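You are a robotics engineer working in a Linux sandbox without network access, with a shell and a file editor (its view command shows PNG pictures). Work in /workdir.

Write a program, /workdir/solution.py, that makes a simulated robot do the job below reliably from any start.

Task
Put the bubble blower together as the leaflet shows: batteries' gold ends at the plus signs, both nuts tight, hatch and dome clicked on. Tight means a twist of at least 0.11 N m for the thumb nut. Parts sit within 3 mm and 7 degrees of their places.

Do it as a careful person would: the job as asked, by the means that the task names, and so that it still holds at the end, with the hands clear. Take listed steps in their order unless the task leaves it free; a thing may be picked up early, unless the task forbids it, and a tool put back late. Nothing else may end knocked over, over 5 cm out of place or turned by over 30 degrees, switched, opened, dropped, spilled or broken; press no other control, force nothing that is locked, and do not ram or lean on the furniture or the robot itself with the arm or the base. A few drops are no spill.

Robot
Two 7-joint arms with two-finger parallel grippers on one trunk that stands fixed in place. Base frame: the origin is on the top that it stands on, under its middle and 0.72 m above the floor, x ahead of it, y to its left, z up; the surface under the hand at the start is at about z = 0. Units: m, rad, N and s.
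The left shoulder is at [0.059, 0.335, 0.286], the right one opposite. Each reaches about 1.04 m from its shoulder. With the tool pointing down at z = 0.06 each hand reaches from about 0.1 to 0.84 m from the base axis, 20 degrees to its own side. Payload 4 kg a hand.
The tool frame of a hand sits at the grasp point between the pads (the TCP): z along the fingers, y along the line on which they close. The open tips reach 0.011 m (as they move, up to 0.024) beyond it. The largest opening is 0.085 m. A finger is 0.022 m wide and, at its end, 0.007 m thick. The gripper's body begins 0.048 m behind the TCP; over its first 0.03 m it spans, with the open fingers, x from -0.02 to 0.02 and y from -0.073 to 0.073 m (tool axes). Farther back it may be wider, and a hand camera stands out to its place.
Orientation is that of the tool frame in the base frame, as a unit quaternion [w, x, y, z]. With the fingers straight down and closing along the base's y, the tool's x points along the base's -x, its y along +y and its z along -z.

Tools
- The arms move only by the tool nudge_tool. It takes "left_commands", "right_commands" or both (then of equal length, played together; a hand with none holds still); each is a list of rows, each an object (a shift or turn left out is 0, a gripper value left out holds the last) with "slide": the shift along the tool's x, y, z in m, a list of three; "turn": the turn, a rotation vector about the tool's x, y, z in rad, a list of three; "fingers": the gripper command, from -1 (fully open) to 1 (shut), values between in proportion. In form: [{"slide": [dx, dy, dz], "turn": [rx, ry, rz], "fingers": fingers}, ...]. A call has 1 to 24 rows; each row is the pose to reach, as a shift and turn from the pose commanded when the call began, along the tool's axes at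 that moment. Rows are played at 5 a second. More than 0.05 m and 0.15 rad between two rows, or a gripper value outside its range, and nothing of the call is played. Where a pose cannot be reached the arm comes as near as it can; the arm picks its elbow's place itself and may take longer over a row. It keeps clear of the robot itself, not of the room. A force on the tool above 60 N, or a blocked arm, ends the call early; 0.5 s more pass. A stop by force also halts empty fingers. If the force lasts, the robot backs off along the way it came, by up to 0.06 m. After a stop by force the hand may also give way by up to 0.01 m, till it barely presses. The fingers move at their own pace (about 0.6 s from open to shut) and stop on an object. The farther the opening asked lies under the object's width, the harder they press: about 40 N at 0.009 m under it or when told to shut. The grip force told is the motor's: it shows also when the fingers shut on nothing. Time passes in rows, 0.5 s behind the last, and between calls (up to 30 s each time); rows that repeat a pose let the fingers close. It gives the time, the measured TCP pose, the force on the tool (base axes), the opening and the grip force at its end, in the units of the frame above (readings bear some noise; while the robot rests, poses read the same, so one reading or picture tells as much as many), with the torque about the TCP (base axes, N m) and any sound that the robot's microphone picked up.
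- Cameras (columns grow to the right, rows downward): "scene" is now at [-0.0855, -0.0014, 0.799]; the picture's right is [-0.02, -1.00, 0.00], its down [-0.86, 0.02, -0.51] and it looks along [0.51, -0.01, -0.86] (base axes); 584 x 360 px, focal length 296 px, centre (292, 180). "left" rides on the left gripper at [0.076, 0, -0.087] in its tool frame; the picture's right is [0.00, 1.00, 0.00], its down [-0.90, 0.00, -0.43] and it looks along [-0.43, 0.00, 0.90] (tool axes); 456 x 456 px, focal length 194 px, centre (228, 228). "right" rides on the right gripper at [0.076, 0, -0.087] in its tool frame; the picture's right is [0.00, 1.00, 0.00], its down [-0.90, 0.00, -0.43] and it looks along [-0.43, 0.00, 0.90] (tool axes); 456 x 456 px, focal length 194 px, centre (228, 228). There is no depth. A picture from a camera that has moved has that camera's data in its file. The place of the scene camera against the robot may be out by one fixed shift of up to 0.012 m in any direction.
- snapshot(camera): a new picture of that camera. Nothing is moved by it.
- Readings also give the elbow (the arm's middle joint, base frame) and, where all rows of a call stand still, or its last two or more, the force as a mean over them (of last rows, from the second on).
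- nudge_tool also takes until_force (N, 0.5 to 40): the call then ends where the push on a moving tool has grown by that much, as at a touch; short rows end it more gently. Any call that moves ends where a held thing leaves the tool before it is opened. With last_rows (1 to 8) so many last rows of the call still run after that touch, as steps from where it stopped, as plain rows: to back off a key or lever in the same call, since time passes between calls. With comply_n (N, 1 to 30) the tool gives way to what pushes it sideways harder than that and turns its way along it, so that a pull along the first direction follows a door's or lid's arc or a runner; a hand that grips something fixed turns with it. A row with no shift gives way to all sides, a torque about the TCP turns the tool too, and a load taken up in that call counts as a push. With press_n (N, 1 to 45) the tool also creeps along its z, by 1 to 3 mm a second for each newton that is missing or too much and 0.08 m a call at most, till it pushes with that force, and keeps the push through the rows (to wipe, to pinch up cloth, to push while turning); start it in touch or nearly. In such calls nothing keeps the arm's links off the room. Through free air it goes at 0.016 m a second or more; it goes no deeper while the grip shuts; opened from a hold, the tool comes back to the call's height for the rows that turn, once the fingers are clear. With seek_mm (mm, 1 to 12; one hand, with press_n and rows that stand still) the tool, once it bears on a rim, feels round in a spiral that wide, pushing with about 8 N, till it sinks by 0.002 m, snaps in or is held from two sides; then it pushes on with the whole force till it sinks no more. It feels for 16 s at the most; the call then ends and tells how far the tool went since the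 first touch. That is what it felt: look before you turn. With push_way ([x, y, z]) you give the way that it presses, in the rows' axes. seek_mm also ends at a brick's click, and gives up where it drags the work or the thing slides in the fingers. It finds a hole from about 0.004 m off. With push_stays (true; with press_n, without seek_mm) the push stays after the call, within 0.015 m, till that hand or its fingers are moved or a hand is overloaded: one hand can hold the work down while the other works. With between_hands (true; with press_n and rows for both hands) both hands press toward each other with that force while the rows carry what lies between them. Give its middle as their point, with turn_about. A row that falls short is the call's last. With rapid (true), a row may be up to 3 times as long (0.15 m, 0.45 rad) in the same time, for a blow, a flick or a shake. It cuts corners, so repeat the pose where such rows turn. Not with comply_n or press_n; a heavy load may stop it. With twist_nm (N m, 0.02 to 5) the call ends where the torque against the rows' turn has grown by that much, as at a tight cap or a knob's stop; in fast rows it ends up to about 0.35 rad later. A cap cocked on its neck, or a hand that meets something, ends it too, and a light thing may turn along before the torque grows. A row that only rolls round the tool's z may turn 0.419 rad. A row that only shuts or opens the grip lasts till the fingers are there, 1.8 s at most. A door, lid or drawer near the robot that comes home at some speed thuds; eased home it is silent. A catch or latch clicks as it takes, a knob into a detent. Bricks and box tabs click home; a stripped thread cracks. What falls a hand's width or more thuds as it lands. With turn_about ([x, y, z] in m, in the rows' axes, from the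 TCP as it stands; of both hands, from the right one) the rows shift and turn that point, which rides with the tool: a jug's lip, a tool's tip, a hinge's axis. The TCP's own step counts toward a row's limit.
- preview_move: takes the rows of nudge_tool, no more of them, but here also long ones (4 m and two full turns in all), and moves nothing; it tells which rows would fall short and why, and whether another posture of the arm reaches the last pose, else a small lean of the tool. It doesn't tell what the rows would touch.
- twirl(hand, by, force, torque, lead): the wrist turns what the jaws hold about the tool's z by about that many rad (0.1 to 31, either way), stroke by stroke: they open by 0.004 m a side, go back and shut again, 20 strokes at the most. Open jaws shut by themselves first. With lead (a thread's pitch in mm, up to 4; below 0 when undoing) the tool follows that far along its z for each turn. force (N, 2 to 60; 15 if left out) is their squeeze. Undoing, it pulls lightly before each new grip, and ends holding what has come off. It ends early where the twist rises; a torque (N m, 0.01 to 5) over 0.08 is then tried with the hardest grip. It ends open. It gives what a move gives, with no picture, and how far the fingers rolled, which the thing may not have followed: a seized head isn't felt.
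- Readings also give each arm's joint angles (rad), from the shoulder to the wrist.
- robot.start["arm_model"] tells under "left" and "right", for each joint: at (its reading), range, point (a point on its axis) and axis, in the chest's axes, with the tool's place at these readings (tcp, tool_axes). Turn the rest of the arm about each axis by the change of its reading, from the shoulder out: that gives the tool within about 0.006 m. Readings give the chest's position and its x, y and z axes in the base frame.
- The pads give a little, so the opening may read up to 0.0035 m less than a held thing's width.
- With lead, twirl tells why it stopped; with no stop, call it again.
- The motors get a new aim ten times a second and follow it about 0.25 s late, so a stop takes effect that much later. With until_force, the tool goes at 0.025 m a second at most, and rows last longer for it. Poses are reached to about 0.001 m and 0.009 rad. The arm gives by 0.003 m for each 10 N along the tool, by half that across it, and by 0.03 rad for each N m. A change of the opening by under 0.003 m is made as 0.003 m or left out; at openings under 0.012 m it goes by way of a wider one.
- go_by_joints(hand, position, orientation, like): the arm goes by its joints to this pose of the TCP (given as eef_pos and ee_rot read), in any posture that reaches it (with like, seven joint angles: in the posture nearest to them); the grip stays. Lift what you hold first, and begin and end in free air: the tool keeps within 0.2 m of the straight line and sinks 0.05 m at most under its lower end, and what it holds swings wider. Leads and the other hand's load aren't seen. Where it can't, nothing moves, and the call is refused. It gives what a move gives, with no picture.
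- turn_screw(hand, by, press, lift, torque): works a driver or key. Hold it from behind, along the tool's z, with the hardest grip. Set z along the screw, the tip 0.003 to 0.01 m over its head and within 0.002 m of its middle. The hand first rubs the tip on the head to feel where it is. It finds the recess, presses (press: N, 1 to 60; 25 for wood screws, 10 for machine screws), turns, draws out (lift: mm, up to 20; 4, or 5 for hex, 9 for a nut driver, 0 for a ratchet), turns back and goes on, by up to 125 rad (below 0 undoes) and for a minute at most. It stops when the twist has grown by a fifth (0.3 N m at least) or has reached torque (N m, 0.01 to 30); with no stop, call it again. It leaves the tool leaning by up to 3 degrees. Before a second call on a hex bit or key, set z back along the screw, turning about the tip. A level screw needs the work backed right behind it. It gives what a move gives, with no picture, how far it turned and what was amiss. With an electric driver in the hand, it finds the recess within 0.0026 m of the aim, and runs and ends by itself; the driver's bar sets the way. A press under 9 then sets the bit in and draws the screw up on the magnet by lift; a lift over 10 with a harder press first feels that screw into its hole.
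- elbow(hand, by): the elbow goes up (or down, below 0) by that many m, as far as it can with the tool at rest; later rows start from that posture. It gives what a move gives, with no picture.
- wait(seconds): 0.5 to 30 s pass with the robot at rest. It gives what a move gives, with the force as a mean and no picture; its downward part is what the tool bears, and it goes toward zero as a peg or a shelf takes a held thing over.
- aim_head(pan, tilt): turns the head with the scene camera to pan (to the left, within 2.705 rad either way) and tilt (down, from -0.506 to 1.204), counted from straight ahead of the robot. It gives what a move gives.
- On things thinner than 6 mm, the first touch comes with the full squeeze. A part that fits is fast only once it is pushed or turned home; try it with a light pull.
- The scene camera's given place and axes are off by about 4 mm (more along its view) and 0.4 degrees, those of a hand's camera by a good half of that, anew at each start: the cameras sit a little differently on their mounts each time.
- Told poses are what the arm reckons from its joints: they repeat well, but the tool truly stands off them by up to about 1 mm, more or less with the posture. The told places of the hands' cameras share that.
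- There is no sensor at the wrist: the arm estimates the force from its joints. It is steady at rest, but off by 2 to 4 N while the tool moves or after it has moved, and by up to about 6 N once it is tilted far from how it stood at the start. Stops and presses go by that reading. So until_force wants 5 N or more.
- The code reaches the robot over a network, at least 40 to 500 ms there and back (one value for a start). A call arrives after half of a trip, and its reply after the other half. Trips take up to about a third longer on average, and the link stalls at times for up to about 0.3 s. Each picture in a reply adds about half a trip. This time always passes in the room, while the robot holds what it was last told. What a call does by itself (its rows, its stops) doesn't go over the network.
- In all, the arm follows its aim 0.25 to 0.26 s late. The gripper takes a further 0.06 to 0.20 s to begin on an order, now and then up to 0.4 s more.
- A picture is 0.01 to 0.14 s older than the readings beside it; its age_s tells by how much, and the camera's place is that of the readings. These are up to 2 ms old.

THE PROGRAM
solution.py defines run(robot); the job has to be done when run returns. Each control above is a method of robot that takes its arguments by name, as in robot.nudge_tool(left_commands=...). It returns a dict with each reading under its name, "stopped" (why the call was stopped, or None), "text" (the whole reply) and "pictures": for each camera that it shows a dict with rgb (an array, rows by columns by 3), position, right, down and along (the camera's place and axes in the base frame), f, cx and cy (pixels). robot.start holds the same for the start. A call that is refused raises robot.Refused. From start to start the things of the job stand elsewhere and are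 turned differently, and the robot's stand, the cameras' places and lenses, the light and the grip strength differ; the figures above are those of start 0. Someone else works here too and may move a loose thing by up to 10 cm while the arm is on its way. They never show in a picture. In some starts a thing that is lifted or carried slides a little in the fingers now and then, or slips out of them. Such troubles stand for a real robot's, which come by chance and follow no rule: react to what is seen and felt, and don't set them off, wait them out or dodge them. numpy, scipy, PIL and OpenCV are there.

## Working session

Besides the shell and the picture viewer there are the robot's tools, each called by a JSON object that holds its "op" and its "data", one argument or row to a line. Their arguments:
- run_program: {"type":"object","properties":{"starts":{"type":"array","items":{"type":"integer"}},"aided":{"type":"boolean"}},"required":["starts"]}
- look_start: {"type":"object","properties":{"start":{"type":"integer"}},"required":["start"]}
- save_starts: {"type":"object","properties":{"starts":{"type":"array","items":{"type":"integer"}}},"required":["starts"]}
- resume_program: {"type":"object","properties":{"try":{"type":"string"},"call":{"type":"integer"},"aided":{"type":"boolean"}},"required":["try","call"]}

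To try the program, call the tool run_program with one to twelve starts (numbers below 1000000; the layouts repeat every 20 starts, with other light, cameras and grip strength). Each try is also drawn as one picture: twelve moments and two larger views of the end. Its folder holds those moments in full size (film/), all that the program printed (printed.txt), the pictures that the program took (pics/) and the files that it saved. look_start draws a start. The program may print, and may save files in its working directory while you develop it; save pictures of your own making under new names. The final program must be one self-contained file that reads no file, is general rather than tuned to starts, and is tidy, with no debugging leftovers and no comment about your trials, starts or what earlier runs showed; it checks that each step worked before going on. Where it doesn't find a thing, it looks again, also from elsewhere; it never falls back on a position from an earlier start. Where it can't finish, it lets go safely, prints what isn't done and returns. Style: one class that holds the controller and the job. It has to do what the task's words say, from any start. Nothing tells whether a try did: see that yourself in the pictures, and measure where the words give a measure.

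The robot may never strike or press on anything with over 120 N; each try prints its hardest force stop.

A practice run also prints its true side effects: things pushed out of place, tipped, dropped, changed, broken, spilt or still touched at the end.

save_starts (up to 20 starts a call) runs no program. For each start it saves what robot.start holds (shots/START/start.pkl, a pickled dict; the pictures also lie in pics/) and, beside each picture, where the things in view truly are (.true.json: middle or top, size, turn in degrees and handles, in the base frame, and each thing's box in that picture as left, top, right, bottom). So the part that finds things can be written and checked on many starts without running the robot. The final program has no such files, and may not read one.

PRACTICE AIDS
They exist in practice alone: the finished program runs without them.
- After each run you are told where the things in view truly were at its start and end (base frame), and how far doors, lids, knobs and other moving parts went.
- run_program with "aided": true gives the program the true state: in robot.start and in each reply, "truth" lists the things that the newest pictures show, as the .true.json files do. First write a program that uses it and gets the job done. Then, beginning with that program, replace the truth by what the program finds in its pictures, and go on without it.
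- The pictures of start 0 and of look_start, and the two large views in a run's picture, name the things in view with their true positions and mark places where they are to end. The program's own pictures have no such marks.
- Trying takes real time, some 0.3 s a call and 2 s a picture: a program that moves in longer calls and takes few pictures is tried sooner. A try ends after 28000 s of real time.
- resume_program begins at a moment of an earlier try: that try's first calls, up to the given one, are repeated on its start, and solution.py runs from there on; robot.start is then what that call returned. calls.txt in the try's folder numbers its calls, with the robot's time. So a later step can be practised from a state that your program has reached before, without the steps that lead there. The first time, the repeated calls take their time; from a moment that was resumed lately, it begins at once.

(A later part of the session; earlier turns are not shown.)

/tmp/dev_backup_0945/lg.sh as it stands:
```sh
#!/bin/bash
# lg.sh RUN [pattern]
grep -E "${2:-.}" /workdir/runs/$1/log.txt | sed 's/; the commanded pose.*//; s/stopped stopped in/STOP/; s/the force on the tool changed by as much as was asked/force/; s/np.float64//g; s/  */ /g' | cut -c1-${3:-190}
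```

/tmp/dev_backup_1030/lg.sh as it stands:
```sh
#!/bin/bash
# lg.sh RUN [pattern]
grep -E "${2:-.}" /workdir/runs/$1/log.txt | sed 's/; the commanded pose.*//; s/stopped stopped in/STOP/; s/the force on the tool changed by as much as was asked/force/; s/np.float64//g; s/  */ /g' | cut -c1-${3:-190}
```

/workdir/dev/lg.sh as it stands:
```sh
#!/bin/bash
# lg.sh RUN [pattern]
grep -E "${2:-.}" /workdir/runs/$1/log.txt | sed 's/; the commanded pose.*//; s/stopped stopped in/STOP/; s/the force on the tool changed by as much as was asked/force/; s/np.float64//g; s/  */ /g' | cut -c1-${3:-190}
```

```bash
cd /workdir; cat dev/find.py
```

```text
# ---------------------------------------------------------------- finding things in pictures

MAT_TOP = 0.006
MAT = np.array([[0.07, -0.205], [0.97, 0.145]])
BENCH = np.array([[0.0, -0.27], [1.02, 0.39]])
STAND = np.array([(-205, 0), (-350, 268), (-402, 0)])
FIXTURES = build([prism(STAND, 308, 732, WHITE, frame([(0, 1, 0), (0, 0, 1), (1, 0, 0)], (0, 0, 0))),
                  post(56, 0, 700, WHITE), *[post(62, 0, 300, WHITE, 59, y) for y in (-335, 335)]])
CELL, TILE = 1.5 * MM, 3 * MM
BEARINGS = 8
FACE_WORTH = 0.12
EDGE_TOLL = 0.45


def inside(box, points, margin=0.0):
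    return ((points[..., :2] > box[0] + margin) & (points[..., :2] < box[1] - margin)).all(-1)


def widen(mask, pixels):
    return cv2.dilate(mask.astype(np.float32), np.ones((2 * pixels + 1,) * 2))


def is_grey(paint):
    return np.ptp(paint) < 10


def likeness(view, paint, pixels=...):
    """How well the pixels fit a paint, from 0 to 1."""
    tone, tints = OPPONENT @ paint, view.tints[pixels]
    tint = complex(*tone[1:]) / float(tone[0] + 21)
    if is_grey(paint):
        misfit = (np.abs(tints) / 0.16) ** 2 + (np.log(view.light[pixels] / float(tone[0] + 10)) / 0.5) ** 2
    else:
        error = tints / tint - 1
        misfit = (error.real / 0.33) ** 2 + (error.imag / (0.06 + 0.035 / abs(tint))) ** 2
    return np.exp(-misfit ** 2 / 4).astype(np.float32)


def measure(view):
    """Adds to a view each pixel's tint and brightness against the mat, and how well it passes for the bare bench."""
    if hasattr(view, "bench"):
        return
    tones = view.tones
    floor = cast(view, np.stack(np.meshgrid(*map(np.arange, view.size)), -1), 0.0)
    view.clear = 1 - widen(render(view, view.screens, 1, True).numbers >= 0, 4)
    bare = inside(BENCH, floor, 0.03) & (np.hypot(tones[..., 1], tones[..., 2]) < 0.1 * tones[..., 0]) & (view.clear > 0)
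    level = np.median((tones[..., 0] / np.where(inside(MAT, floor), 1, 1.87))[bare]) if bare.sum() > 500 else 70
    tones = tones * np.float32(100 / level)
    view.light = tones[..., 0] + 10
    view.tints = (tones[..., 1] + 1j * tones[..., 2]) / (tones[..., 0] + 21)
    around = cv2.medianBlur(np.clip(view.light / 1.5, 1, 255).astype(np.uint8), 61) * np.float32(1.5)
    contrast = np.log(view.light / around)
    contrast[(contrast > 0) & ~inside(MAT, floor, 4 * MM)] = 0
    misfit = (np.abs(view.tints) / 0.16) ** 2 + (contrast / np.where(contrast > 0, 0.2, 0.5)) ** 2
    view.bench = np.exp(-misfit ** 2 / 4).astype(np.float32)


def explain(view, known):
    """Notes for each pixel how well the bench or one of the known (mesh, pose) pairs accounts for it."""
    measure(view)
    view.plain, view.covered = view.bench, np.zeros_like(view.bench)
    if known:
        drawing = render(view, known, 1, True)
        palette, shades = np.unique(drawing.paints, axis=0, return_inverse=True)
        shades = np.where(drawing.numbers < 0, -1, shades.ravel()[drawing.numbers])
        view.plain, view.covered = view.bench * widen(shades < 0, 2), widen(shades >= 0, 4)
        for shade in np.unique(shades[shades >= 0]):
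            view.plain = np.maximum(view.plain, likeness(view, palette[shade]) * widen(shades == shade, 3))
    view.plain = np.minimum(1, np.maximum(view.plain, likeness(view, BLUE) * view.covered))


def sample(view, image, points):
    """An image's values at a grid of points, and how freely the view shows each of them."""
    local = apply(inverse(view.camera), points)
    pixels = to_pixels(view, local)
    shown = (local[..., 2] > 0.04) & ((pixels > 1) & (pixels < view.size - 2)).all(-1)
    pixels = np.clip(pixels, 0, view.size)
    return look_up(image, pixels), look_up(view.clear, pixels) * shown * np.minimum(1, 0.25 / np.abs(local[..., 2])) ** 2


def chart(views, images, grid):
    """The mean of the views' images at a grid of points."""
    values, weights = np.moveaxis([sample(view, image, grid) for view, image in zip(views, images)], 1, 0)
    return (values * weights).sum(0) / (weights.sum(0) + 0.15)


def level_grid(height):
    """Points over the whole bench, a tile apart."""
    x, y = np.meshgrid(*(np.arange(low, high, TILE) for low, high in BENCH.T))
    return np.stack([x, y, np.full_like(x, height)], -1)


def relief_of(known):
    """The height of the bench, or of the known (mesh, pose) pairs on it, at each tile."""
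    grid = level_grid(0.0)
    view = Bag(camera=frame(np.diag([1, -1, -1]), (*grid[-1, 0, :2], 50.0)), f=50.0 / TILE, centre=np.zeros(2),
               size=np.array(grid.shape[1::-1]))
    nearness = render(view, [*known, (FIXTURES, np.eye(4))], 1, True).nearness[::-1]
    return np.maximum(50.0 - 1 / np.maximum(nearness, 0.01), MAT_TOP * inside(MAT, grid)).astype(np.float32)


def height_at(relief, points):
    column, row = np.clip(np.rint((points[..., :2] - BENCH[0]) / TILE), 0, np.array(relief.shape[::-1]) - 1).astype(int).T
    return relief[row, column]


def disc(radius):
    return cv2.getStructuringElement(cv2.MORPH_ELLIPSE, (2 * round(radius / TILE) + 1,) * 2)


def evidence(view, mesh):
    """Pixels that have the mesh's main paint and are not accounted for; for a grey mesh also corners on the bench."""
    paint = mesh.paints[0]
    if not is_grey(paint):
        return likeness(view, paint) * (1 - view.plain)
    greyness = np.exp(-(np.abs(view.tints) / 0.16) ** 4 / 4).astype(np.float32)
    corners = cv2.cornerMinEigenVal(np.log(view.light), 7) * (1 - view.covered) * (1 - widen(1 - greyness, 5))
    own = np.max([likeness(view, paint) for paint in mesh.palette], 0)
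    return np.maximum(own * (1 - view.plain), 0.6 * corners / (corners + 0.001))


def likely_spots(views, mesh, relief, count):
    """The points over the bench, and over what stands on it, at which the views show most evidence of the mesh."""
    images, ceiling = [evidence(view, mesh) for view in views], cv2.dilate(relief, disc(0.6 * mesh.radius))
    grids = np.array([level_grid(height) for height in np.arange(13, 70, 12) * MM])
    charts = np.array([cv2.GaussianBlur(chart(views, images, grid) ** 2, (0, 0), 0.45 * mesh.radius / TILE) for grid in grids])
    charts *= (grids[..., 2] < np.minimum(ceiling, 0.06) + 14 * MM) & (grids[..., 2] > cv2.erode(relief, disc(9 * MM)))
    spots, least = [], max(0.003, 0.1 * charts.max())
    while len(spots) < count and charts.max() > least:
        spots.append(grids[np.unravel_index(charts.argmax(), charts.shape)])
        charts[np.linalg.norm((grids - spots[-1])[..., :2], axis=-1) < mesh.radius + 12 * MM] = 0
    return spots


def sphere(count):
    """Directions spread evenly."""
    z = 1 - (2 * np.arange(count) + 1) / count
    angles = np.arange(count) * math.pi * (3 - math.sqrt(5))
    return np.column_stack([np.sqrt(1 - z ** 2) * np.cos(angles), np.sqrt(1 - z ** 2) * np.sin(angles), z])


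def facing(way):
    """Axes (as rows) whose third one points this way."""
    side = unit(np.cross([0.31, 0.95, 0.02], way))
    return np.array([side, np.cross(way, side), way])


def face_marks(view, mesh, pose, others=(), zoom=1):
    """Points all over the mesh's visible faces (its own frame), and the place of each one's paint in its palette."""
    drawing = render(view, [(mesh, pose), *others, *view.screens], zoom)
    rows, columns = np.nonzero((drawing.numbers >= 0) & (drawing.numbers < len(mesh.faces)))
    rays = np.column_stack([(np.column_stack([columns, rows]) / zoom + drawing.low - view.centre) / view.f, np.ones(len(rows))])
    points = apply(inverse(pose) @ view.camera, rays / drawing.nearness[rows, columns, None])
    return points, mesh.shades.ravel()[drawing.numbers[rows, columns]]


def aspects_of(mesh, count=70):
    """Marks on the edges and faces that the mesh shows from each of many sides, with the mm or mm2 each stands for."""
    if not mesh.aspects:
        sides, found = sphere(110), []
        for side in sides:
            view = Bag(camera=frame(facing(-side), mesh.middle + 0.3 * side), f=300.0, size=np.array([120, 120]),
                       centre=np.array([60.0, 60.0]), screens=[])
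            marks, (points, shades) = edge_marks(view, mesh, np.eye(4)), face_marks(view, mesh, np.eye(4))
            on_edges = np.searchsorted(np.cumsum(marks.worth), (np.arange(count) + 0.5) / count * marks.worth.sum())
            on_faces = ((np.arange(count) * 0.618034) % 1 * len(points)).astype(int)
            found.append((np.vstack([marks.points[on_edges], points[on_faces]]) - mesh.middle, marks.ways[on_edges],
                          shades[on_faces], np.repeat([2 * marks.worth.sum(), FACE_WORTH * len(points)], count) / count))
        points, ways, shades, weights = map(np.array, zip(*found))
        mesh.aspects = Bag(sides=sides, points=points, ways=ways, shades=shades, weights=weights)
    return mesh.aspects


def attitudes(mesh):
    """Rotation matrices that cover the ways in which the mesh can lie and look different."""
    turns = []
    for tilt in range(0, 181, 15):
        count = max(1, round(24 * math.sin(tilt * DEG) / (mesh.looks or 24)))
        for bearing in np.arange(count) * 2 * math.pi / count / (mesh.looks or 1):
            lean = spin(y=tilt * DEG) @ spin(z=bearing)
            if mesh.rolls == 1 or lean[2, 2] > -0.01 and (mesh.rolls or abs(lean[2, 1]) < 0.01):
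                turns += [(spin(z=yaw * DEG) @ lean)[:3, :3] for yaw in range(0, 360, 15)]
    return np.array(turns)


def righted(mesh, pose):
    """Of the poses in which the mesh looks the same, the most upright one."""
    if mesh.rolls == 1:
        return pose
    roll = math.atan2(-pose[2, 1], pose[2, 2])
    if mesh.rolls:
        roll -= wrap(roll, 2 * math.pi / mesh.rolls)
    return pose @ shift(*mesh.middle) @ spin(x=roll) @ shift(*-mesh.middle)


def features(view, mesh, spot, axes, half):
    """Maps round a spot, square to the line of sight: edges by bearing, then what each of the mesh's paints gains."""
    cells = np.arange(-half, half + 1) * CELL
    grid = spot + cells[None, :, None] * axes[0] + cells[:, None, None] * axes[1]
    tones, shown = sample(view, view.tones, grid)
    slopes = [cv2.Sobel(tones, cv2.CV_32F, *way) / (4 * (tones[..., :1] + 15)) for way in ((1, 0), (0, 1))]
    bearings = ring(1, 2 * BEARINGS)[:BEARINGS]
    sizes = np.array([np.linalg.norm(slopes[1] * x - slopes[0] * y, axis=2) for x, y in bearings])
    sizes *= (sizes / (sizes.max(0) + 1e-6)) ** 4
    maps = [size ** 2 / (size ** 2 + 0.12 ** 2) - EDGE_TOLL for size in sizes]
    maps += [sample(view, likeness(view, paint) - view.plain, grid)[0] for paint in mesh.palette]
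    return np.array([cv2.GaussianBlur(layer, (0, 0), 0.6) for layer in maps]) * (shown > 0)


def search(views, mesh, spot, ceiling, count=6):
    """The best distinct poses of the mesh near a spot, with its foot between the table and a ceiling."""
    aspects, turns = aspects_of(mesh), attitudes(mesh)
    reach, size = math.ceil((0.4 * mesh.radius + 5 * MM) / CELL), math.ceil(mesh.radius / CELL)
    across = np.arange(2 - reach, reach - 1) * CELL
    offsets = np.array(list(itertools.product(across, across, np.arange(-9, 10, 3) * MM)))
    tables = []
    for view in views:
        axes = facing(unit(spot - view.camera[:3, 3]))
        maps = features(view, mesh, spot, axes, size + reach)
        windows = np.lib.stride_tricks.sliding_window_view(maps, (2 * reach + 1,) * 2, (1, 2))
        seen = axes @ turns
        side = (-seen[:, 2] @ aspects.sides.T).argmax(1)
        flat = seen[:, :2].transpose(0, 2, 1)
        cells, ways = np.rint(aspects.points[side] @ flat / CELL).astype(int) + size, aspects.ways[side] @ flat
        bearings = np.rint(np.arctan2(ways[..., 1], ways[..., 0]) / math.pi * BEARINGS).astype(int) % BEARINGS
        index = np.ravel_multi_index((np.hstack([bearings, BEARINGS + aspects.shades[side]]), cells[..., 1], cells[..., 0]),
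                                     windows.shape[:3], "clip")
        marks = sparse.csr_matrix((aspects.weights[side].ravel().astype(np.float32), index.ravel(),
                                   np.arange(len(turns) + 1) * index.shape[1]), (len(turns), np.prod(windows.shape[:3])))
        moved = np.clip(np.rint(offsets @ axes[:2].T / CELL).astype(int) + reach, 0, 2 * reach)
        table = np.hstack([marks @ windows[..., row, :].reshape(marks.shape[1], -1) for row in range(2 * reach + 1)])
        tables.append((table, moved[:, 1] * (2 * reach + 1) + moved[:, 0]))
    best = np.argsort(-sum(table.max(1) for table, _ in tables))[:500]
    scores = sum(table[best][:, moved] for table, moved in tables)
    feet = spot[2] + offsets[:, 2] + (turns[best, 2] @ (mesh.corners - mesh.middle).T).min(1)[:, None]
    scores[(feet < -2.5 * MM) | (feet > ceiling + 2.5 * MM)] = -np.inf
    poses, clouds = [], []
    for k in np.argsort(-scores.max(1))[:120]:
        pose = frame(turns[best[k]].T, spot + offsets[scores[k].argmax()]) @ shift(*-mesh.middle)
        if len(poses) < count and all(differ(mesh, pose, other) > 25 * DEG for other in poses):
            poses.append(pose)
    return poses


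def differ(mesh, one, other):
    """The angle between two poses of a mesh, apart from turns that leave its look the same."""
    change = inverse(righted(mesh, one)) @ righted(mesh, other)
    return max(tilt_of(change), abs(wrap(yaw_of(change), 2 * math.pi / mesh.looks)) if mesh.looks else 0)


def paint_likeness(view, mesh, pose, others):
    """How well each pixel that the mesh would fill at a pose has the paint due there, and those rows and columns."""
    points, shades = face_marks(view, mesh, pose, others)
    column, row = np.clip(np.rint(project(view, apply(pose, points))), 0, view.size - 1).astype(int).T
    likes = np.array([likeness(view, paint, (row, column)) for paint in mesh.palette])
    return likes[shades, np.arange(len(shades))], (row, column)


def judge(views, mesh, pose, others):
    """How much of the views the mesh accounts for at a pose: mm of edges and mm2 of faces, less those it gets wrong."""
    score, total = 0.0, 0.02
    for view in views:
        marks = edge_marks(view, mesh, pose, others)
        if len(marks.worth) > 8:
            scale = np.linalg.norm(apply(pose, mesh.middle) - view.camera[:3, 3]) / view.f / MM
            trust = soft_match(edge_peaks(view, marks, pose, 2), np.zeros(len(marks.worth)), 0.7)[1]
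            likes, pixels = paint_likeness(view, mesh, pose, others)
            gain = (likes - view.plain[pixels]).sum()
            score += (2 * scale * (trust - EDGE_TOLL * marks.worth).sum() + FACE_WORTH * scale ** 2 * gain) / scale
            total += 1 / scale
    return score / total


def paint_share(views, mesh, pose, others):
    """How many pixels the mesh would fill in the views at a pose, and how well they have its paints."""
    likes = [paint_likeness(view, mesh, pose, others)[0] for view in views]
    count = sum(map(len, likes))
    return count, sum(map(np.sum, likes)) / (count + 1)


def best_views(views, point, radius, count=4, least=0.0):
    """The views that show a ball best, from 0 (far off or hidden) to 1. One that hides a part of it counts little."""
    for view in views:
        measure(view)
    probes = point + np.column_stack([ring(radius, 8), np.zeros(8)])
    shares = [sample(view, view.clear, probes[None])[1] for view in views]
    shown = np.array([0.9 * share.min() + 0.1 * share.mean() for share in shares])
    return [views[k] for k in np.argsort(-shown)[:count] if shown[k] > max(least, 0.3 * shown.max())]


def settled(mesh, pose, ground):
    """The pose tipped onto the nearest face that the mesh can rest on, and set down at a height."""
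    normal, middle = pose[:3, :3] @ mesh.rests[(mesh.rests @ pose[2, :3]).argmin()], apply(pose, mesh.middle)
    tip = unit(np.cross(normal, [0, 0, -1])) * math.acos(min(1.0, -normal[2]))
    pose = shift(*middle) @ spin(*tip) @ shift(*-middle) @ pose
    return shift(z=ground - apply(pose, mesh.corners)[:, 2].min()) @ pose


def rested(mesh, pose):
    """The pose made exactly level on the mat or the table if it is nearly so, or seems to be sunk into them."""
    pose = righted(mesh, pose)
    level = righted(mesh, settled(mesh, pose, MAT_TOP * inside(MAT, apply(pose, mesh.middle))))
    gaps = (apply(pose, mesh.corners) - apply(level, mesh.corners))[:, 2]
    return level if np.ptp(gaps) < 2.5 * MM and -5 * MM < gaps.mean() < 2 * MM else pose


def refine(views, mesh, guess, relief, others):
    """Fits the mesh as lying flat and, where the ground is uneven, as leaning. Gives the better of these."""
    middle, floor, found = apply(guess, mesh.middle), cv2.erode(relief, disc(TILE)), []
    starts = [(settled(mesh, guess, height_at(relief, middle)), spread(2.5, 1.2, 1, 8), 0)]
    if np.ptp(height_at(relief, middle + 1.15 * (apply(guess, mesh.cloud) - middle))) > 2 * MM:
        starts.append((guess, spread(2.5, 2.5, 8, 8), 12))
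    for start, sigmas, toll in starts:
        pose, share = fit(views, mesh, start, sigmas, others)
        cloud = apply(pose, mesh.cloud)
        toll += 10 * max(0, (height_at(floor, cloud) - cloud[:, 2]).max() / MM - 2.5)
        toll += 4 * (tilt_of(righted(mesh, pose)) > 120 * DEG)
        found.append(Bag(mesh=mesh, pose=righted(mesh, pose), share=share, score=judge(views, mesh, pose, others) - toll))
    return max(found, key=lambda find: find.score)


def locate(views, mesh, spot, relief, others):
    """Poses of the mesh near a spot, with their scores and their shares of matched edges."""
    views, ceiling = best_views(views, spot, mesh.radius), height_at(cv2.dilate(relief, disc(mesh.radius)), spot)
    found = [refine(views, mesh, guess, relief, others) for guess in (search(views, mesh, spot, ceiling) if views else [])]
    best = max(found, key=lambda find: find.score, default=None)
    for flip in math.pi * np.eye(3) if best and best.share > 0.5 else []:
        guess = best.pose @ shift(*mesh.middle) @ spin(*flip) @ shift(*-mesh.middle)
        found.append(refine(views, mesh, guess, relief, others))
    return found


def stencil(outline, mesh, yaw, border):
    """A filter that answers to an area with this outline (mm), in a mesh that is turned by yaw about its middle."""
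    half = math.ceil(mesh.radius / TILE) + 3
    outline = np.rint(16 * ((outline * MM - mesh.middle[:2]) @ spin(z=yaw)[:2, :2].T / TILE + half))
    shape = cv2.fillPoly(np.zeros((2 * half + 1,) * 2, np.float32), [outline.astype(np.int32)], 1, shift=4)
    return (2 * shape - widen(shape, border)) / shape.sum()


def locate_shell(views, mesh, heights):
    """Poses of the body, the cover or both, near one of the heights, that fit a blue area and the cover's white boss."""
    blues = [np.maximum(likeness(view, BLUE), likeness(view, SKY)) * (1 - view.plain) for view in views]
    whites, yaws, found = [likeness(view, WHITE) for view in views], np.arange(0, 360, 5) * DEG, []
    for height in heights if views else []:
        grid = level_grid(height + 16 * MM)
        layers = [(chart(views, blues, grid), OUTLINE, 4)]
        if mesh.name != "body":
            layers.append((chart(views, whites, level_grid(height + mesh.box[1, 2] - 8 * MM)), ring(19, 16, *PEG), 2))
        scores = np.array([sum(cv2.filter2D(layer.astype(np.float32), -1, stencil(outline, mesh, yaw, border),
                                            borderType=cv2.BORDER_CONSTANT) for layer, outline, border in layers)
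                           for yaw in yaws])
        for _ in range(3):
            turn, row, column = np.unravel_index(scores.argmax(), scores.shape)
            spot = grid[row, column]
            near = best_views(views, spot, 0.03, 3)
            if scores.max() > 0.2 and near:
                guess = shift(*spot[:2], height) @ spin(z=yaws[turn]) @ shift(*-mesh.middle[:2])
                sigmas = spread(6, 2, 1, 4) if height == MAT_TOP else spread(6, 8, 6, 4)
                pose, share = fit(near, mesh, guess, sigmas, (), COARSE[:1] * 2 + COARSE)
                found.append(Bag(mesh=mesh, pose=pose, share=share, score=judge(near, mesh, pose, ())))
            alike = np.abs(wrap(yaws - yaws[turn]))[:, None, None] < 20 * DEG
            scores[alike & (np.linalg.norm(grid - spot, axis=-1) < 0.05)] = 0
    return found
```

```bash
cd /workdir; cat dev/see.py; cat dev/off.py dev/ps.py; cat dev/devhooks.py
```

```text
# ---------------------------------------------------------------- matching meshes to pictures

OPPONENT = np.array([[1 / 3, 1 / 3, 1 / 3], [0.9, -0.9, 0.0], [0.45, 0.45, -0.9]])


def told_pose(picture):
    return frame([picture["right"], picture["down"], picture["along"]], picture["position"])


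def make_view(picture, mount):
    """A white-balanced picture with its camera's told and corrected pose (x right, y down, z along)."""
    rgb = picture["rgb"].astype(np.float32)
    sample = rgb[::4, ::4].reshape(-1, 3) + 1
    grey = sample[(sample.max(1) < 1.3 * sample.min(1)) & (sample.min(1) > 40) & (sample.max(1) < 250)]
    if len(grey) > 200:
        rgb = rgb / np.median(grey / grey.mean(1, keepdims=True), 0).astype(np.float32)
    tones = cv2.GaussianBlur(rgb @ OPPONENT.T.astype(np.float32), (0, 0), 0.6)
    told = told_pose(picture)
    return Bag(tones=tones, told=told, camera=told @ mount, f=picture["f"], size=np.array(rgb.shape[1::-1]),
               centre=np.array([picture["cx"], picture["cy"]]) - 0.5, screens=[])


def to_pixels(view, points):
    """Pixels of points that are given in the camera's frame."""
    return view.centre + view.f * points[..., :2] / np.maximum(points[..., 2:], 1e-4)


def project(view, points):
    return to_pixels(view, apply(inverse(view.camera), points))


def cast(view, pixels, height):
    """Where the rays through pixels meet a level plane."""
    pixels = np.asarray(pixels, float)
    rays = np.concatenate([(pixels - view.centre) / view.f, np.ones(pixels.shape[:-1] + (1,))], -1)
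    rays = rays @ view.camera[:3, :3].T
    return view.camera[:3, 3] + rays * ((height - view.camera[2, 3]) / np.minimum(rays[..., 2:], -1e-3))


def look_up(image, pixels):
    pixels = pixels.astype(np.float32)
    return cv2.remap(image, pixels[..., 0], pixels[..., 1], cv2.INTER_LINEAR, borderMode=cv2.BORDER_REPLICATE)


def clipped(polygon, near=0.01):
    """The part of a polygon (camera's frame) that lies in front of the lens."""
    kept = []
    for a, b in zip(polygon, np.roll(polygon, -1, 0)):
        if a[2] >= near:
            kept.append(a)
        if (a[2] >= near) != (b[2] >= near):
            kept.append(a + (b - a) * (near - a[2]) / (b[2] - a[2]))
    return np.array(kept).reshape(-1, 3)


def render(view, things, zoom=2, whole=False):
    """Face numbers and inverse depths of (mesh, pose) pairs, in a window round the first or in the whole picture."""
    to_camera = inverse(view.camera)
    span = np.array([[0, 0], view.size]) if whole else project(view, apply(things[0][1], things[0][0].corners))
    low = np.clip(np.floor(span.min(0)) - 3, 0, view.size - 1)
    size = ((np.clip(np.ceil(span.max(0)) + 4, low + 1, view.size) - low) * zoom).astype(int)
    numbers = np.full(size[::-1], -1, np.int32)
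    nearness = np.zeros(size[::-1], np.float32)
    across, down = [((low[k] + np.arange(size[k]) / zoom - view.centre[k]) / view.f).astype(np.float32) for k in (0, 1)]
    count = 0
    for mesh, pose in things:
        seen = to_camera @ pose
        corners, normals = apply(seen, mesh.corners), mesh.normals @ seen[:3, :3].T
        pixels = (to_pixels(view, corners) - low) * zoom
        offsets = (normals * corners[mesh.first]).sum(1)
        behind = corners[:, 2].min() < 0.01
        hidden = not behind and ((pixels.max(0) < 0).any() or (pixels.min(0) > size).any())
        for k in [] if hidden else np.flatnonzero(offsets < -1e-5):
            polygon = pixels[mesh.faces[k]]
            if behind:
                polygon = (to_pixels(view, clipped(corners[mesh.faces[k]])) - low) * zoom
                if len(polygon) < 3:
                    continue
            polygon = np.round(polygon * 16).astype(np.int32)
            x, y, w, h = cv2.boundingRect(polygon)
            x0, y0, x1, y1 = max(x >> 4, 0), max(y >> 4, 0), min((x + w >> 4) + 2, size[0]), min((y + h >> 4) + 2, size[1])
            if x0 >= x1 or y0 >= y1:
                continue
            mask = cv2.fillPoly(np.zeros((y1 - y0, x1 - x0), np.uint8), [polygon - (x0 * 16, y0 * 16)], 1, shift=4)
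            a, b, c = (normals[k] / offsets[k]).tolist()
            plane = np.minimum(a * across[x0:x1] + (b * down[y0:y1, None] + c),
                               1 / max(corners[mesh.faces[k], 2].min(), 0.01))
            front = (mask > 0) & (plane > nearness[y0:y1, x0:x1])
            nearness[y0:y1, x0:x1][front] = plane[front]
            numbers[y0:y1, x0:x1][front] = count + k
        count += len(mesh.faces)
    return Bag(numbers=numbers, nearness=nearness, low=low, zoom=zoom,
               paints=np.vstack([mesh.paints for mesh, _ in things] + [[0, 0, 0]]),
               normals=np.vstack([mesh.normals @ pose[:3, :3].T for mesh, pose in things] + [[0, 0, 0]]))


def edge_marks(view, mesh, pose, others=(), spacing=2.0):
    """Points on the mesh's visible edges, their directions, and the change of colour expected across them."""
    seen = inverse(view.camera) @ pose
    corners = apply(seen, mesh.corners)
    front = ((mesh.normals @ seen[:3, :3].T) * corners[mesh.first]).sum(1) < 0
    one, two = front[mesh.edges[:, 2]], front[mesh.edges[:, 3]]
    edges = mesh.edges[(one != two) | (one & mesh.sharp)]
    ends = to_pixels(view, corners)[edges[:, :2]]
    lengths = np.minimum(np.linalg.norm(ends[:, 1] - ends[:, 0], axis=1), 600)
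    counts = np.where(lengths > 0.8, np.maximum(1, np.round(lengths / spacing)), 0).astype(int)
    which = np.repeat(np.arange(len(edges)), counts)
    share = (np.arange(len(which)) - np.repeat(np.cumsum(counts) - counts, counts) + 0.5) / counts[which]
    ways = mesh.corners[edges[which, 1]] - mesh.corners[edges[which, 0]]
    marks = Bag(points=mesh.corners[edges[which, 0]] + share[:, None] * ways, ways=unit(ways),
                edges=edges[which, :2], share=share)
    local, pixels, normals = place_marks(view, marks, pose)
    drawing = render(view, [(mesh, pose), *others, *view.screens])

    def read(image, offset):
        spots = np.round((pixels + offset * normals - drawing.low) * drawing.zoom).astype(int)
        return image[np.clip(spots[:, 1], 0, image.shape[0] - 1), np.clip(spots[:, 0], 0, image.shape[1] - 1)]

    numbers = np.array([read(drawing.numbers, offset) for offset in (-0.8, 0.8, -2.0, 2.0)])
    depths = 1 / np.maximum([read(drawing.nearness, offset) for offset in (-0.8, 0.8, -2.0, 2.0)], 1e-3)
    left, right = numbers[:2]
    foreign = numbers >= len(mesh.faces)
    keep = (local[:, 2] > 0.02) & ((pixels > 3) & (pixels < view.size - 4)).all(1)
    keep &= depths[:2].max(0) > local[:, 2] - 0.8 * MM
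    keep &= ~(foreign & (depths < local[:, 2] - 5 * MM)).any(0)
    keep &= ((numbers >= 0) & ~foreign)[:2].any(0)
    alike = (drawing.paints[left] == drawing.paints[right]).all(1)
    keep &= ~(alike & ((drawing.normals[left] * drawing.normals[right]).sum(1) > 0.9)
              & (np.abs(depths[0] - depths[1]) < 3 * MM))
    change = (drawing.paints[right] - drawing.paints[left]) @ OPPONENT.T
    change[(left < 0) | (right < 0), 0] = 0
    marks.change = unit(change) * (np.linalg.norm(change, axis=1, keepdims=True) > 22)
    marks.worth = np.where(alike, 0.4, 1.0) * np.minimum(1, lengths[which] / spacing)
    return Bag(**{name: values[keep] for name, values in vars(marks).items()})


def place_marks(view, marks, pose):
    """The marks in the camera's frame, their pixels, and their edges' normals in the picture."""
    seen = inverse(view.camera) @ pose
    local = apply(seen, marks.points)
    pixels = to_pixels(view, local)
    along = unit(to_pixels(view, local + 1e-4 * marks.ways @ seen[:3, :3].T) - pixels)
    return local, pixels, np.column_stack([along[:, 1], -along[:, 0]])


def edge_profiles(view, marks, pixels, normals, reach):
    """How strong a fitting edge is at half-pixel steps across each mark."""
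    offsets = np.arange(-2 * reach - 2, 2 * reach + 3) / 2
    spots = pixels[:, None] + offsets[:, None] * normals[:, None]
    aside = 0.7 * normals[:, None, ::-1] * [1, -1]
    tones = (look_up(view.tones, spots + aside) + look_up(view.tones, spots - aside)) / 2
    slopes = (tones[:, 2:] - tones[:, :-2]) / (tones[:, :, 0].mean(1) + 15)[:, None, None]
    sizes = np.linalg.norm(slopes, axis=2)
    agreement = (slopes * marks.change[:, None]).sum(2) / (sizes + 1e-6)
    return offsets[1:-1], sizes * np.where(marks.change.any(1)[:, None], np.clip(0.4 + 1.5 * agreement, 0, 1), 1)


def edge_peaks(view, marks, pose, reach):
    """Candidate edges across each mark, and how the marks move with a step of the pose."""
    local, pixels, normals = place_marks(view, marks, pose)
    offsets, strength = edge_profiles(view, marks, pixels, normals, reach)
    before, at, after = strength[:, :-2], strength[:, 1:-1], strength[:, 2:]
    places = offsets[1:-1] + 0.25 * np.clip((after - before) / np.maximum(2 * at - before - after, 1e-6), -1, 1)
    weights = ((at > before) & (at >= after)) * at ** 2 / (at ** 2 + 0.06 ** 2)
    pull = np.column_stack([normals, -(normals * local[:, :2]).sum(1) / local[:, 2]]) * (view.f / local[:, 2:])
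    own_pull = pull @ (inverse(view.camera) @ pose)[:3, :3]
    return Bag(places=places, weights=weights, worth=marks.worth, pull=own_pull,
               by_pose=np.hstack([own_pull, np.cross(marks.points, own_pull)]),
               by_camera=-np.hstack([pull, np.cross(local, pull)]))


def soft_match(peaks, moved, blur):
    """Each mark's weighted offset to the edges near it once it has moved, and the trust in that."""
    weights = peaks.weights * np.exp(-0.5 * ((peaks.places - moved[:, None]) / blur) ** 2)
    total = weights.sum(1)
    return (weights * peaks.places).sum(1) / (total + 1e-9), peaks.worth * total / (total + 0.15)


def solve_step(blocks, stiffness, error, blurs):
    """The step that lays marks on edges. Blocks are (peaks, Jacobian); a prior pulls the error to zero."""
    step = np.zeros(len(error))
    for blur in blurs:
        matrix, vector = stiffness.copy(), -stiffness @ error
        for peaks, jacobian in blocks:
            offsets, trust = soft_match(peaks, jacobian @ step, blur)
            weighted = jacobian.T * (trust / max(blur, 1.5) ** 2)
            matrix += weighted @ jacobian
            vector += weighted @ offsets
        step = np.linalg.solve(matrix, vector)
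    return step


COARSE = ((8, (4.0, 3.0, 2.0)), (4, (1.6, 1.1, 0.8)), (2, (0.7, 0.6)))
FINE = COARSE[1:]
WIDE = ((14, (7.0, 5.5, 4.0)), COARSE[0], *COARSE)


def spread(across, up, tilt, yaw):
    """How far a thing's middle may be off, across and up in mm, and its tilt and yaw in degrees."""
    return np.array([across * MM, across * MM, up * MM, tilt * DEG, tilt * DEG, yaw * DEG])


def share_matched(blocks, step):
    """The share of the marks that lie on an edge after the step."""
    matched = sum(soft_match(peaks, jacobian @ step, 0.6)[1].sum() for peaks, jacobian in blocks)
    return matched / (sum(peaks.worth.sum() for peaks, _ in blocks) + 2)


def fit(views, mesh, guess, sigmas, others=(), rounds=FINE):
    """The pose near the guess at which the mesh's edges lie on those in the views, and the share that does."""
    pose, turn = guess, guess[:3, :3]
    to_base = np.block([[turn, turn @ np.cross(np.eye(3), mesh.middle).T], [0 * turn, turn]])
    stiffness = to_base.T @ np.diag(sigmas ** -2) @ to_base
    for reach, blurs in rounds:
        found = [(view, edge_marks(view, mesh, pose, others)) for view in views]
        found = [edge_peaks(view, marks, pose, reach) for view, marks in found if len(marks.worth) > 8]
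        blocks = [(peaks, peaks.by_pose) for peaks in found]
        step = solve_step(blocks, stiffness, step_of(inverse(guess) @ pose), blurs)
        pose = pose @ stepped(step)
    return pose, share_matched(blocks, step)


def rough_mount(views, mesh, guess, others):
    """The level shift of the mesh and the shift of the camera on its mount that best agree with each view alone."""
    rows, gaps = [np.diag([0, 0, 3, 0.1, 0.1, 0.1])], [np.zeros(6)]
    for view in views:
        view.camera = view.told
        pose, share = fit([view], mesh, guess, spread(8, 5, 0.7, 2), others, WIDE)
        weight = 1 if share > 0.55 else 0.01
        rows.append(weight * np.hstack([np.eye(3), -view.told[:3, :3]]))
        gaps.append(weight * (apply(pose, mesh.middle) - apply(guess, mesh.middle)))
    return np.split(np.linalg.lstsq(np.vstack(rows), np.hstack(gaps), rcond=None)[0], 2)


def fit_mount(views, mesh, guess, others):
    """Like fit, but also finds how the camera sits off its told place. Gives the pose, that offset and the share."""
    moved, offset = rough_mount(views, mesh, guess, others)
    pose, mount = shift(*moved) @ guess, np.r_[offset, 0, 0, 0]
    stiffness = np.diag(np.r_[spread(8, 0.3, 0.1, 2), spread(2.5, 2.5, 0.3, 0.3)] ** -2)
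    for reach, blurs in COARSE + FINE:
        blocks = []
        for view in views:
            view.camera = view.told @ stepped(mount)
            marks = edge_marks(view, mesh, pose, others)
            if len(marks.worth) > 8:
                peaks = edge_peaks(view, marks, pose, reach)
                blocks.append((peaks, np.hstack([peaks.by_pose, peaks.by_camera])))
        step = solve_step(blocks, stiffness, np.r_[step_of(inverse(guess) @ pose), mount], blurs)
        pose, mount = pose @ stepped(step[:6]), mount + step[6:]
    for view in views:
        view.camera = view.told @ stepped(mount)
    return pose, stepped(mount), share_matched(blocks, step)


def apart(view, mesh, one, other):
    """How many pixels the mesh's corners lie apart between two poses."""
    gaps = project(view, apply(one, mesh.corners)) - project(view, apply(other, mesh.corners))
    return math.sqrt((gaps ** 2).sum(1).mean())
"""offline access to checkpoints"""
import sys, pickle, os, numpy as np, time
os.chdir('/tmp')
mods=[m for m in ('geo','shapes','see','find','arm','grips','job') if os.path.exists(f'/workdir/dev/{m}.py')]
DROP=None;QUICK=False;RESUME=None;STOP=99;EXPERIMENT=False
for m in mods+['devhooks']: exec(compile(open(f'/workdir/dev/{m}.py').read(),f'/workdir/dev/{m}.py','exec'))
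LOG=sys.stdout
sys.path.insert(0,'/workdir/dev')
from util import bright, crop, sheet
SH=catalogue()
def load(run): return pickle.load(open(f'/workdir/runs/{run}/shots.pkl','rb'))
def job_at(run,call):
    j=Dev.__new__(Dev); j.restore(Bag(n=call),load(run)['checkpoints'][call]); return j
def view_of(s):
    v=make_view(s['picture'], s['mount'] if s['mount'] is not None else np.eye(4)); v.tool=s['tool']; v.rgb=s['picture']['rgb'].astype(np.float32); v.screens=[(gripper_mesh(s['width']),s['tool']),(FIXTURES,np.eye(4))]; return v
def tile(v, mesh, pose, others=(), label='', size=380, r=None, at=None, gain=1.4):
    c=project(v, apply(pose,mesh.corners)); mid=(c.min(0)+c.max(0))/2 if at is None else project(v,apply(pose,np.array(at)*MM))
    r=r or min(228,max(30,(c.max(0)-c.min(0)).max()*0.7))
    im=crop(bright(np.clip(v.rgb,0,255),gain),mid,r,size).copy()
    m=edge_marks(v,mesh,pose,others); _,px,_=place_marks(v,m,pose)
    for p in (px-mid)*size/(2*r)+size/2: cv2.circle(im,(int(round(p[0]*4)),int(round(p[1]*4))),4,(255,0,255),-1,cv2.LINE_AA,2)
    cv2.putText(im,label,(3,14),0,0.45,(255,0,0),1); return im
def getfit(D,n,lab):
    f=[f for f in D['fits'] if f['views'] and f['views'][-1]==n and f['label']==lab][0]
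    return view_of(D['shots'][n]), SH[f['name']], f['pose'], [(SH[a],p) for a,p in f['others'] if a]
def truth_of(D, idx=None):
    """union of the truth over shots -> list of (name, entry)"""
    out=[]
    for s in (D['shots'] if idx is None else [D['shots'][i] for i in idx]):
        for t in s['truth'] or []:
            n=[k for k,v in TRUE.items() if v==t['name']]
            if n and not any(m==n[0] and (m not in('nut','battery') or np.linalg.norm(np.subtract(u['centre'],t['centre']))<0.012) for m,u in out): out.append((n[0],t))
    return out
def true_pose(n,t): return shift(*t["centre"][:2], t["foot_top_z"][0]) @ spin(z=t["yaw"] * DEG) @ shift(*-SH[n].middle[:2])
"""ps.py RUN first last [step] : sheet of the program's pictures"""
import sys,glob,json,cv2,numpy as np,os
run,a,b=sys.argv[1],int(sys.argv[2]),int(sys.argv[3]); st=int(sys.argv[4]) if len(sys.argv)>4 else 1
fs=[f for f in sorted(glob.glob(f'/workdir/runs/{run}/pics/*.png')) if a<=int(os.path.basename(f).split('_')[0])<=b][::st]
ims=[]
for f in fs:
    j=json.load(open(f[:-3]+'json')); im=cv2.resize(np.clip(cv2.imread(f)*1.3,0,255).astype(np.uint8),(300,300),interpolation=cv2.INTER_AREA)
    cv2.putText(im,os.path.basename(f)[:-4]+' '+str([round(x*1000) for x in j['position']]),(3,14),0,0.45,(0,255,255),1); ims.append(im)
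while len(ims)%5: ims.append(ims[0]*0)
cv2.imwrite('/tmp/ps.png',np.vstack([np.hstack(ims[k:k+5]) for k in range(0,len(ims),5)]))

import pickle, time, traceback, os
TRUE = {"body": "bubble blower body", "cover": "bubble blower cover", "switch": "toy switch", "speaker": "toy speaker", "motor": "toy motor", "nozzle": "bubble nozzle", "tank": "soap tank", "pump": "soap pump", "trigger": "toy trigger", "fan": "fan wheel", "small gear": "small gear", "large gear": "large gear", "battery": "battery", "nut": "thumb nut", "dome": "gold dome", "hatch": "battery hatch"}
np.set_printoptions(suppress=True, linewidth=200, legacy="1.25")
LOG = open("log.txt", "w")

class Dev(Assembler):
    shots, fits, last_truth = [], [], []
    def log(self, *a):
        print(f"[{self.state.get('t', 0):.0f}|{self.robot.n}]", *a, file=LOG, flush=True)
    def extra(self):
        return {k: v for k, v in self.state.items() if not k.startswith(("left_", "right_", "chest", "head")) and k not in ("t", "text", "pictures", "truth", "stopped") and "joints allow" not in k}
    def say(self, T):
        return f"{(T[:3, 3] * 1000).round(1)} yaw {yaw_of(T if T[2, 2] > 0 else T @ DOWN) / DEG:.1f} tilt {tilt_of(T if T[2, 2] > 0 else T @ DOWN) / DEG:.1f}"
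    def seen(self, view, reply):
        view.n = len(self.shots)
        self.last_truth = reply.get("truth") or []
        self.shots.append(dict(picture=reply["pictures"][self.hand], hand=self.hand, tool=view.tool, width=self.width, truth=reply.get("truth"), call=self.robot.n, mount=self.mounts.get(self.hand)))
    def truth(self, name):
        b = [t for t in self.last_truth if t["name"] == TRUE["body"]]
        if not b: return ""
        B = shift(*b[0]["centre"]) @ spin(z=b[0]["yaw"] * DEG) @ shift(*-self.shapes["body"].middle)
        return [((apply(inverse(B), t["centre"]) * 1000).round(1).tolist(), round(wrap(t["yaw"] - b[0]["yaw"], 360)), t["tilt"]) for t in self.last_truth if t["name"] == TRUE[name]]
    def show(self, label, views, mesh, pose, others, *extra):
        self.log("  ", label, mesh.name, f"#{views[-1].n if views else None}/{len(views)}", self.say(pose), *[round(e, 2) if isinstance(e, float) else e for e in extra])
        self.fits.append(dict(label=label, views=[v.n for v in views], name=mesh.name, pose=pose, others=[(getattr(m, 'name', None), p) for m, p in others], extra=extra))
    def found(self, find, finds, views):
        c = middle_of(find)
        T = [t for v in views for t in self.shots[v.n]["truth"] or [] if t["name"] == TRUE[find.mesh.name]]
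        t = min(T, key=lambda t: np.linalg.norm(c - t["centre"]), default=None)
        rest = sorted(((round(f.score), round(tilt_of(f.pose) / DEG)) for f in finds if f.mesh is find.mesh and f is not find and np.linalg.norm(middle_of(f) - c) < 0.015 and differ(f.mesh, f.pose, find.pose) > 0.4), reverse=True)[:2]
        self.show("found", best_views(views, c, 0.02), find.mesh, find.pose, self.others(find), find.share, round(find.score), rest, find.step, t and f"err {((c - t['centre']) * 1000).round(1)} true tilt {t['tilt']} yaw {t['yaw']}")
    def trace(self):
        traceback.print_exc(file=LOG)
    def snap(self):
        keep = {k: v for k, v in vars(self).items() if k not in ("robot", "shapes", "things", "body", "load", "state", "checkpoints", "shots", "fits", "work")}
        return pickle.dumps(dict(things=[(t.mesh.name, {k: v for k, v in vars(t).items() if k != 'mesh'}) for t in self.things], vars=keep, state={k: v for k, v in self.state.items() if k != "pictures"}))
    def restore(self, robot, blob):
        c = pickle.loads(blob)
        self.robot, self.shapes, self.load, self.state = robot, catalogue(), None, c["state"]
        vars(self).update(c["vars"]); vars(self).setdefault('trusted', set(self.mounts))
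        self.things = [Bag(mesh=self.shapes[n], **v) for n, v in c["things"]]
        self.body = [t for t in self.things if t.mesh.name in ("body", "closed toy")][0]
    def checkpoint(self, step):
        self.checkpoints[self.robot.n] = self.snap()
        self.log("CHECKPOINT", step, LEAFLET[step][0], "cpu", round(time.process_time()))
        if step >= STOP: raise SystemExit
        pass
    def save(self):
        pickle.dump(dict(shots=self.shots, fits=self.fits, checkpoints=self.checkpoints), open("shots.pkl", "wb"))
    dropped = set()
    def approach(self, goal):
        step = self.steps_left()[0]
        if DROP and step not in self.dropped:
            self.dropped.add(step)
            rng = np.random.default_rng([step, DROP[0], int(abs(self.robot.start["pictures"]["left"]["rgb"].sum())) if not RESUME else 0])
            if rng.random() < DROP[1] and (not DROP[2] or step in DROP[2]):
                load = self.load
                tool = raised(self.body.pose @ goal, max(0.056 - goal[2, 3], 0.024)) @ inverse(load.pose)
                back = (self.tool - tool)[:3, 3] * [1, 1, 0]
                spot = shift(*(unit(back) * rng.uniform(-0.02, 0.09) + [*rng.normal(0, 0.01, 2), 0])) @ tool
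                if self.travel([spot]):
                    self.log("DROP", load.thing.mesh.name, self.say(inverse(self.body.pose) @ load.thing.pose))
                    self.load = None
                    self.set_fingers(load.width + 0.008)
                    self.play([self.tool] * 2)
                    self.load = load
                    self.set_fingers(0.0)
        return Assembler.approach(self, goal)
    if QUICK:
      def run_down(self, place=None):
        self.load = None
        return True
      tighten = run_down

class Counter:
    def __init__(self, robot, n=0): self.r, self.n, self.start, self.Refused = robot, n, robot.start, robot.Refused
    def __getattr__(self, k):
        def call(**kw):
            r = getattr(self.r, k)(**kw); self.n += 1
            for key in r:
                if "sound" in key or "heard" in key: print(f"[{r.get('t', 0):.0f}|{self.n}] SOUND", k, key, r[key], file=LOG, flush=True)
            return r
        return call

def run(robot):
    t0, c0 = time.time(), time.process_time()
    try:
        if RESUME:
            job = Dev.__new__(Dev); job.checkpoints = {}
            one = min(RESUME, key=lambda one: abs(pickle.loads(one[2])["state"]["t"] - robot.start["t"]) + 1000 * sum(np.linalg.norm(np.subtract(pickle.loads(one[2])["state"][h + "_eef_pos"], robot.start[h + "_eef_pos"])) for h in HANDS))
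            job.restore(Counter(robot, one[1]), one[2])
            job.log("RESUMED", one[:2])
            globals()["STOP"] = min(STOP, job.steps_left()[0] + MORE)
            job.work = lambda: (job.assemble(), job.centre_trigger())
        else:
            job = Dev(Counter(robot)); job.checkpoints = {}
        if EXPERIMENT: job.work = lambda: experiment(job)
        job.run()
        end = "end"
    except SystemExit:
        end = "halted"
    except Exception as e:
        traceback.print_exc(file=LOG); end = repr(e)
    LOG.flush()
    job.save()
    print(end, "sim", round(job.state["t"]), "wall", round(time.time() - t0), "cpu", round(time.process_time() - c0))
```

```bash
cd /workdir; python dev/ps.py 046_start420 284 325; dev/lg.sh 046_start420 | grep -n -A22 "== cover" | cut -c1-220
```

```text
332:[362|275] == cover ('left', 8.3, 'direct', 0.014, '[856.6 63.2 54.6] yaw -26.9 tilt 24.0')
333-[372|278] elbow [ 0.04 0.48 0.9 1.2 -0.36 1.62 -3.05] True
334-[377|281] offset [-0.5 -0.9 -0.3] [0.8 0.7 0.1]
335-[377|281] look cover #107/1 [854.8 103.6 6.4] yaw 153.2 tilt 0.2 0.82
336-[380|284] offset [-0.2 -0.6 -0.2] [ 0.1 -0. 0.2]
337-[380|284] near cover #108/2 [854.8 103.5 6.5] yaw 153.3 tilt 0.2 0.8
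338-[382|286] offset [-0.1 -0.6 -0.1] [ 0.5 -0.1 -0.2]
339-[382|286] held cover #109/1 [855.1 103.8 6.4] yaw 153.4 tilt 0.2 0.79
340-[382|286] width 0.036 0.036000000000000004 41.1 in hand [-1. 0.1 -1.3] yaw -0.1 tilt 0.4
341-[388|289] offset [ 0.1 -0.6 -0.2] [-0.6 -0.2 0.1]
342-[388|289] load cover #110/1 [514.6 -36. 92.2] yaw 63.4 tilt 0.4 0.79 0.27
343-[388|289] body body #110/1 [577.5 90.6 6. ] yaw 62.9 tilt 0.2 0.5 [ 0.7 0.7 -0.1] yaw -0.4 tilt 0.0
344-[388|289] find body None
345-[391|291] offset [-0.2 -0.7 -0.2] [ 0.1 -0.5 -0.3]
346-[395|294] offset [-0.1 -0.9 -0.3] [ 0. -0.1 -0.1]
347-[398|297] offset [-0.1 -0.9 -0.3] [ 0. -0. -0.]
348-[402|300] offset [-0.1 -0.9 -0.3] [-0.5 -0.4 -0.1]
349-[402|300] find body ('[591.2 124.7 8.5] yaw -90.1 tilt 1.2', 0.1)
350-[413|304] offset [-0.3 -1.1 -0.4] [ 0.5 0.5 -0.1]
351-[415|306] offset [-0.1 -0.9 -0.4] [0.5 0.5 0.7]
352-[418|308] offset [ 0.1 -0.7 -0.2] [0.1 0.3 0.4]
353-[420|310] offset [ 0.1 -0.6 -0. ] [-0. 0. 0.2]
354-[422|312] offset [ 0.1 -0.6 0.1] [ 0.1 -0.2 -0.2]
```

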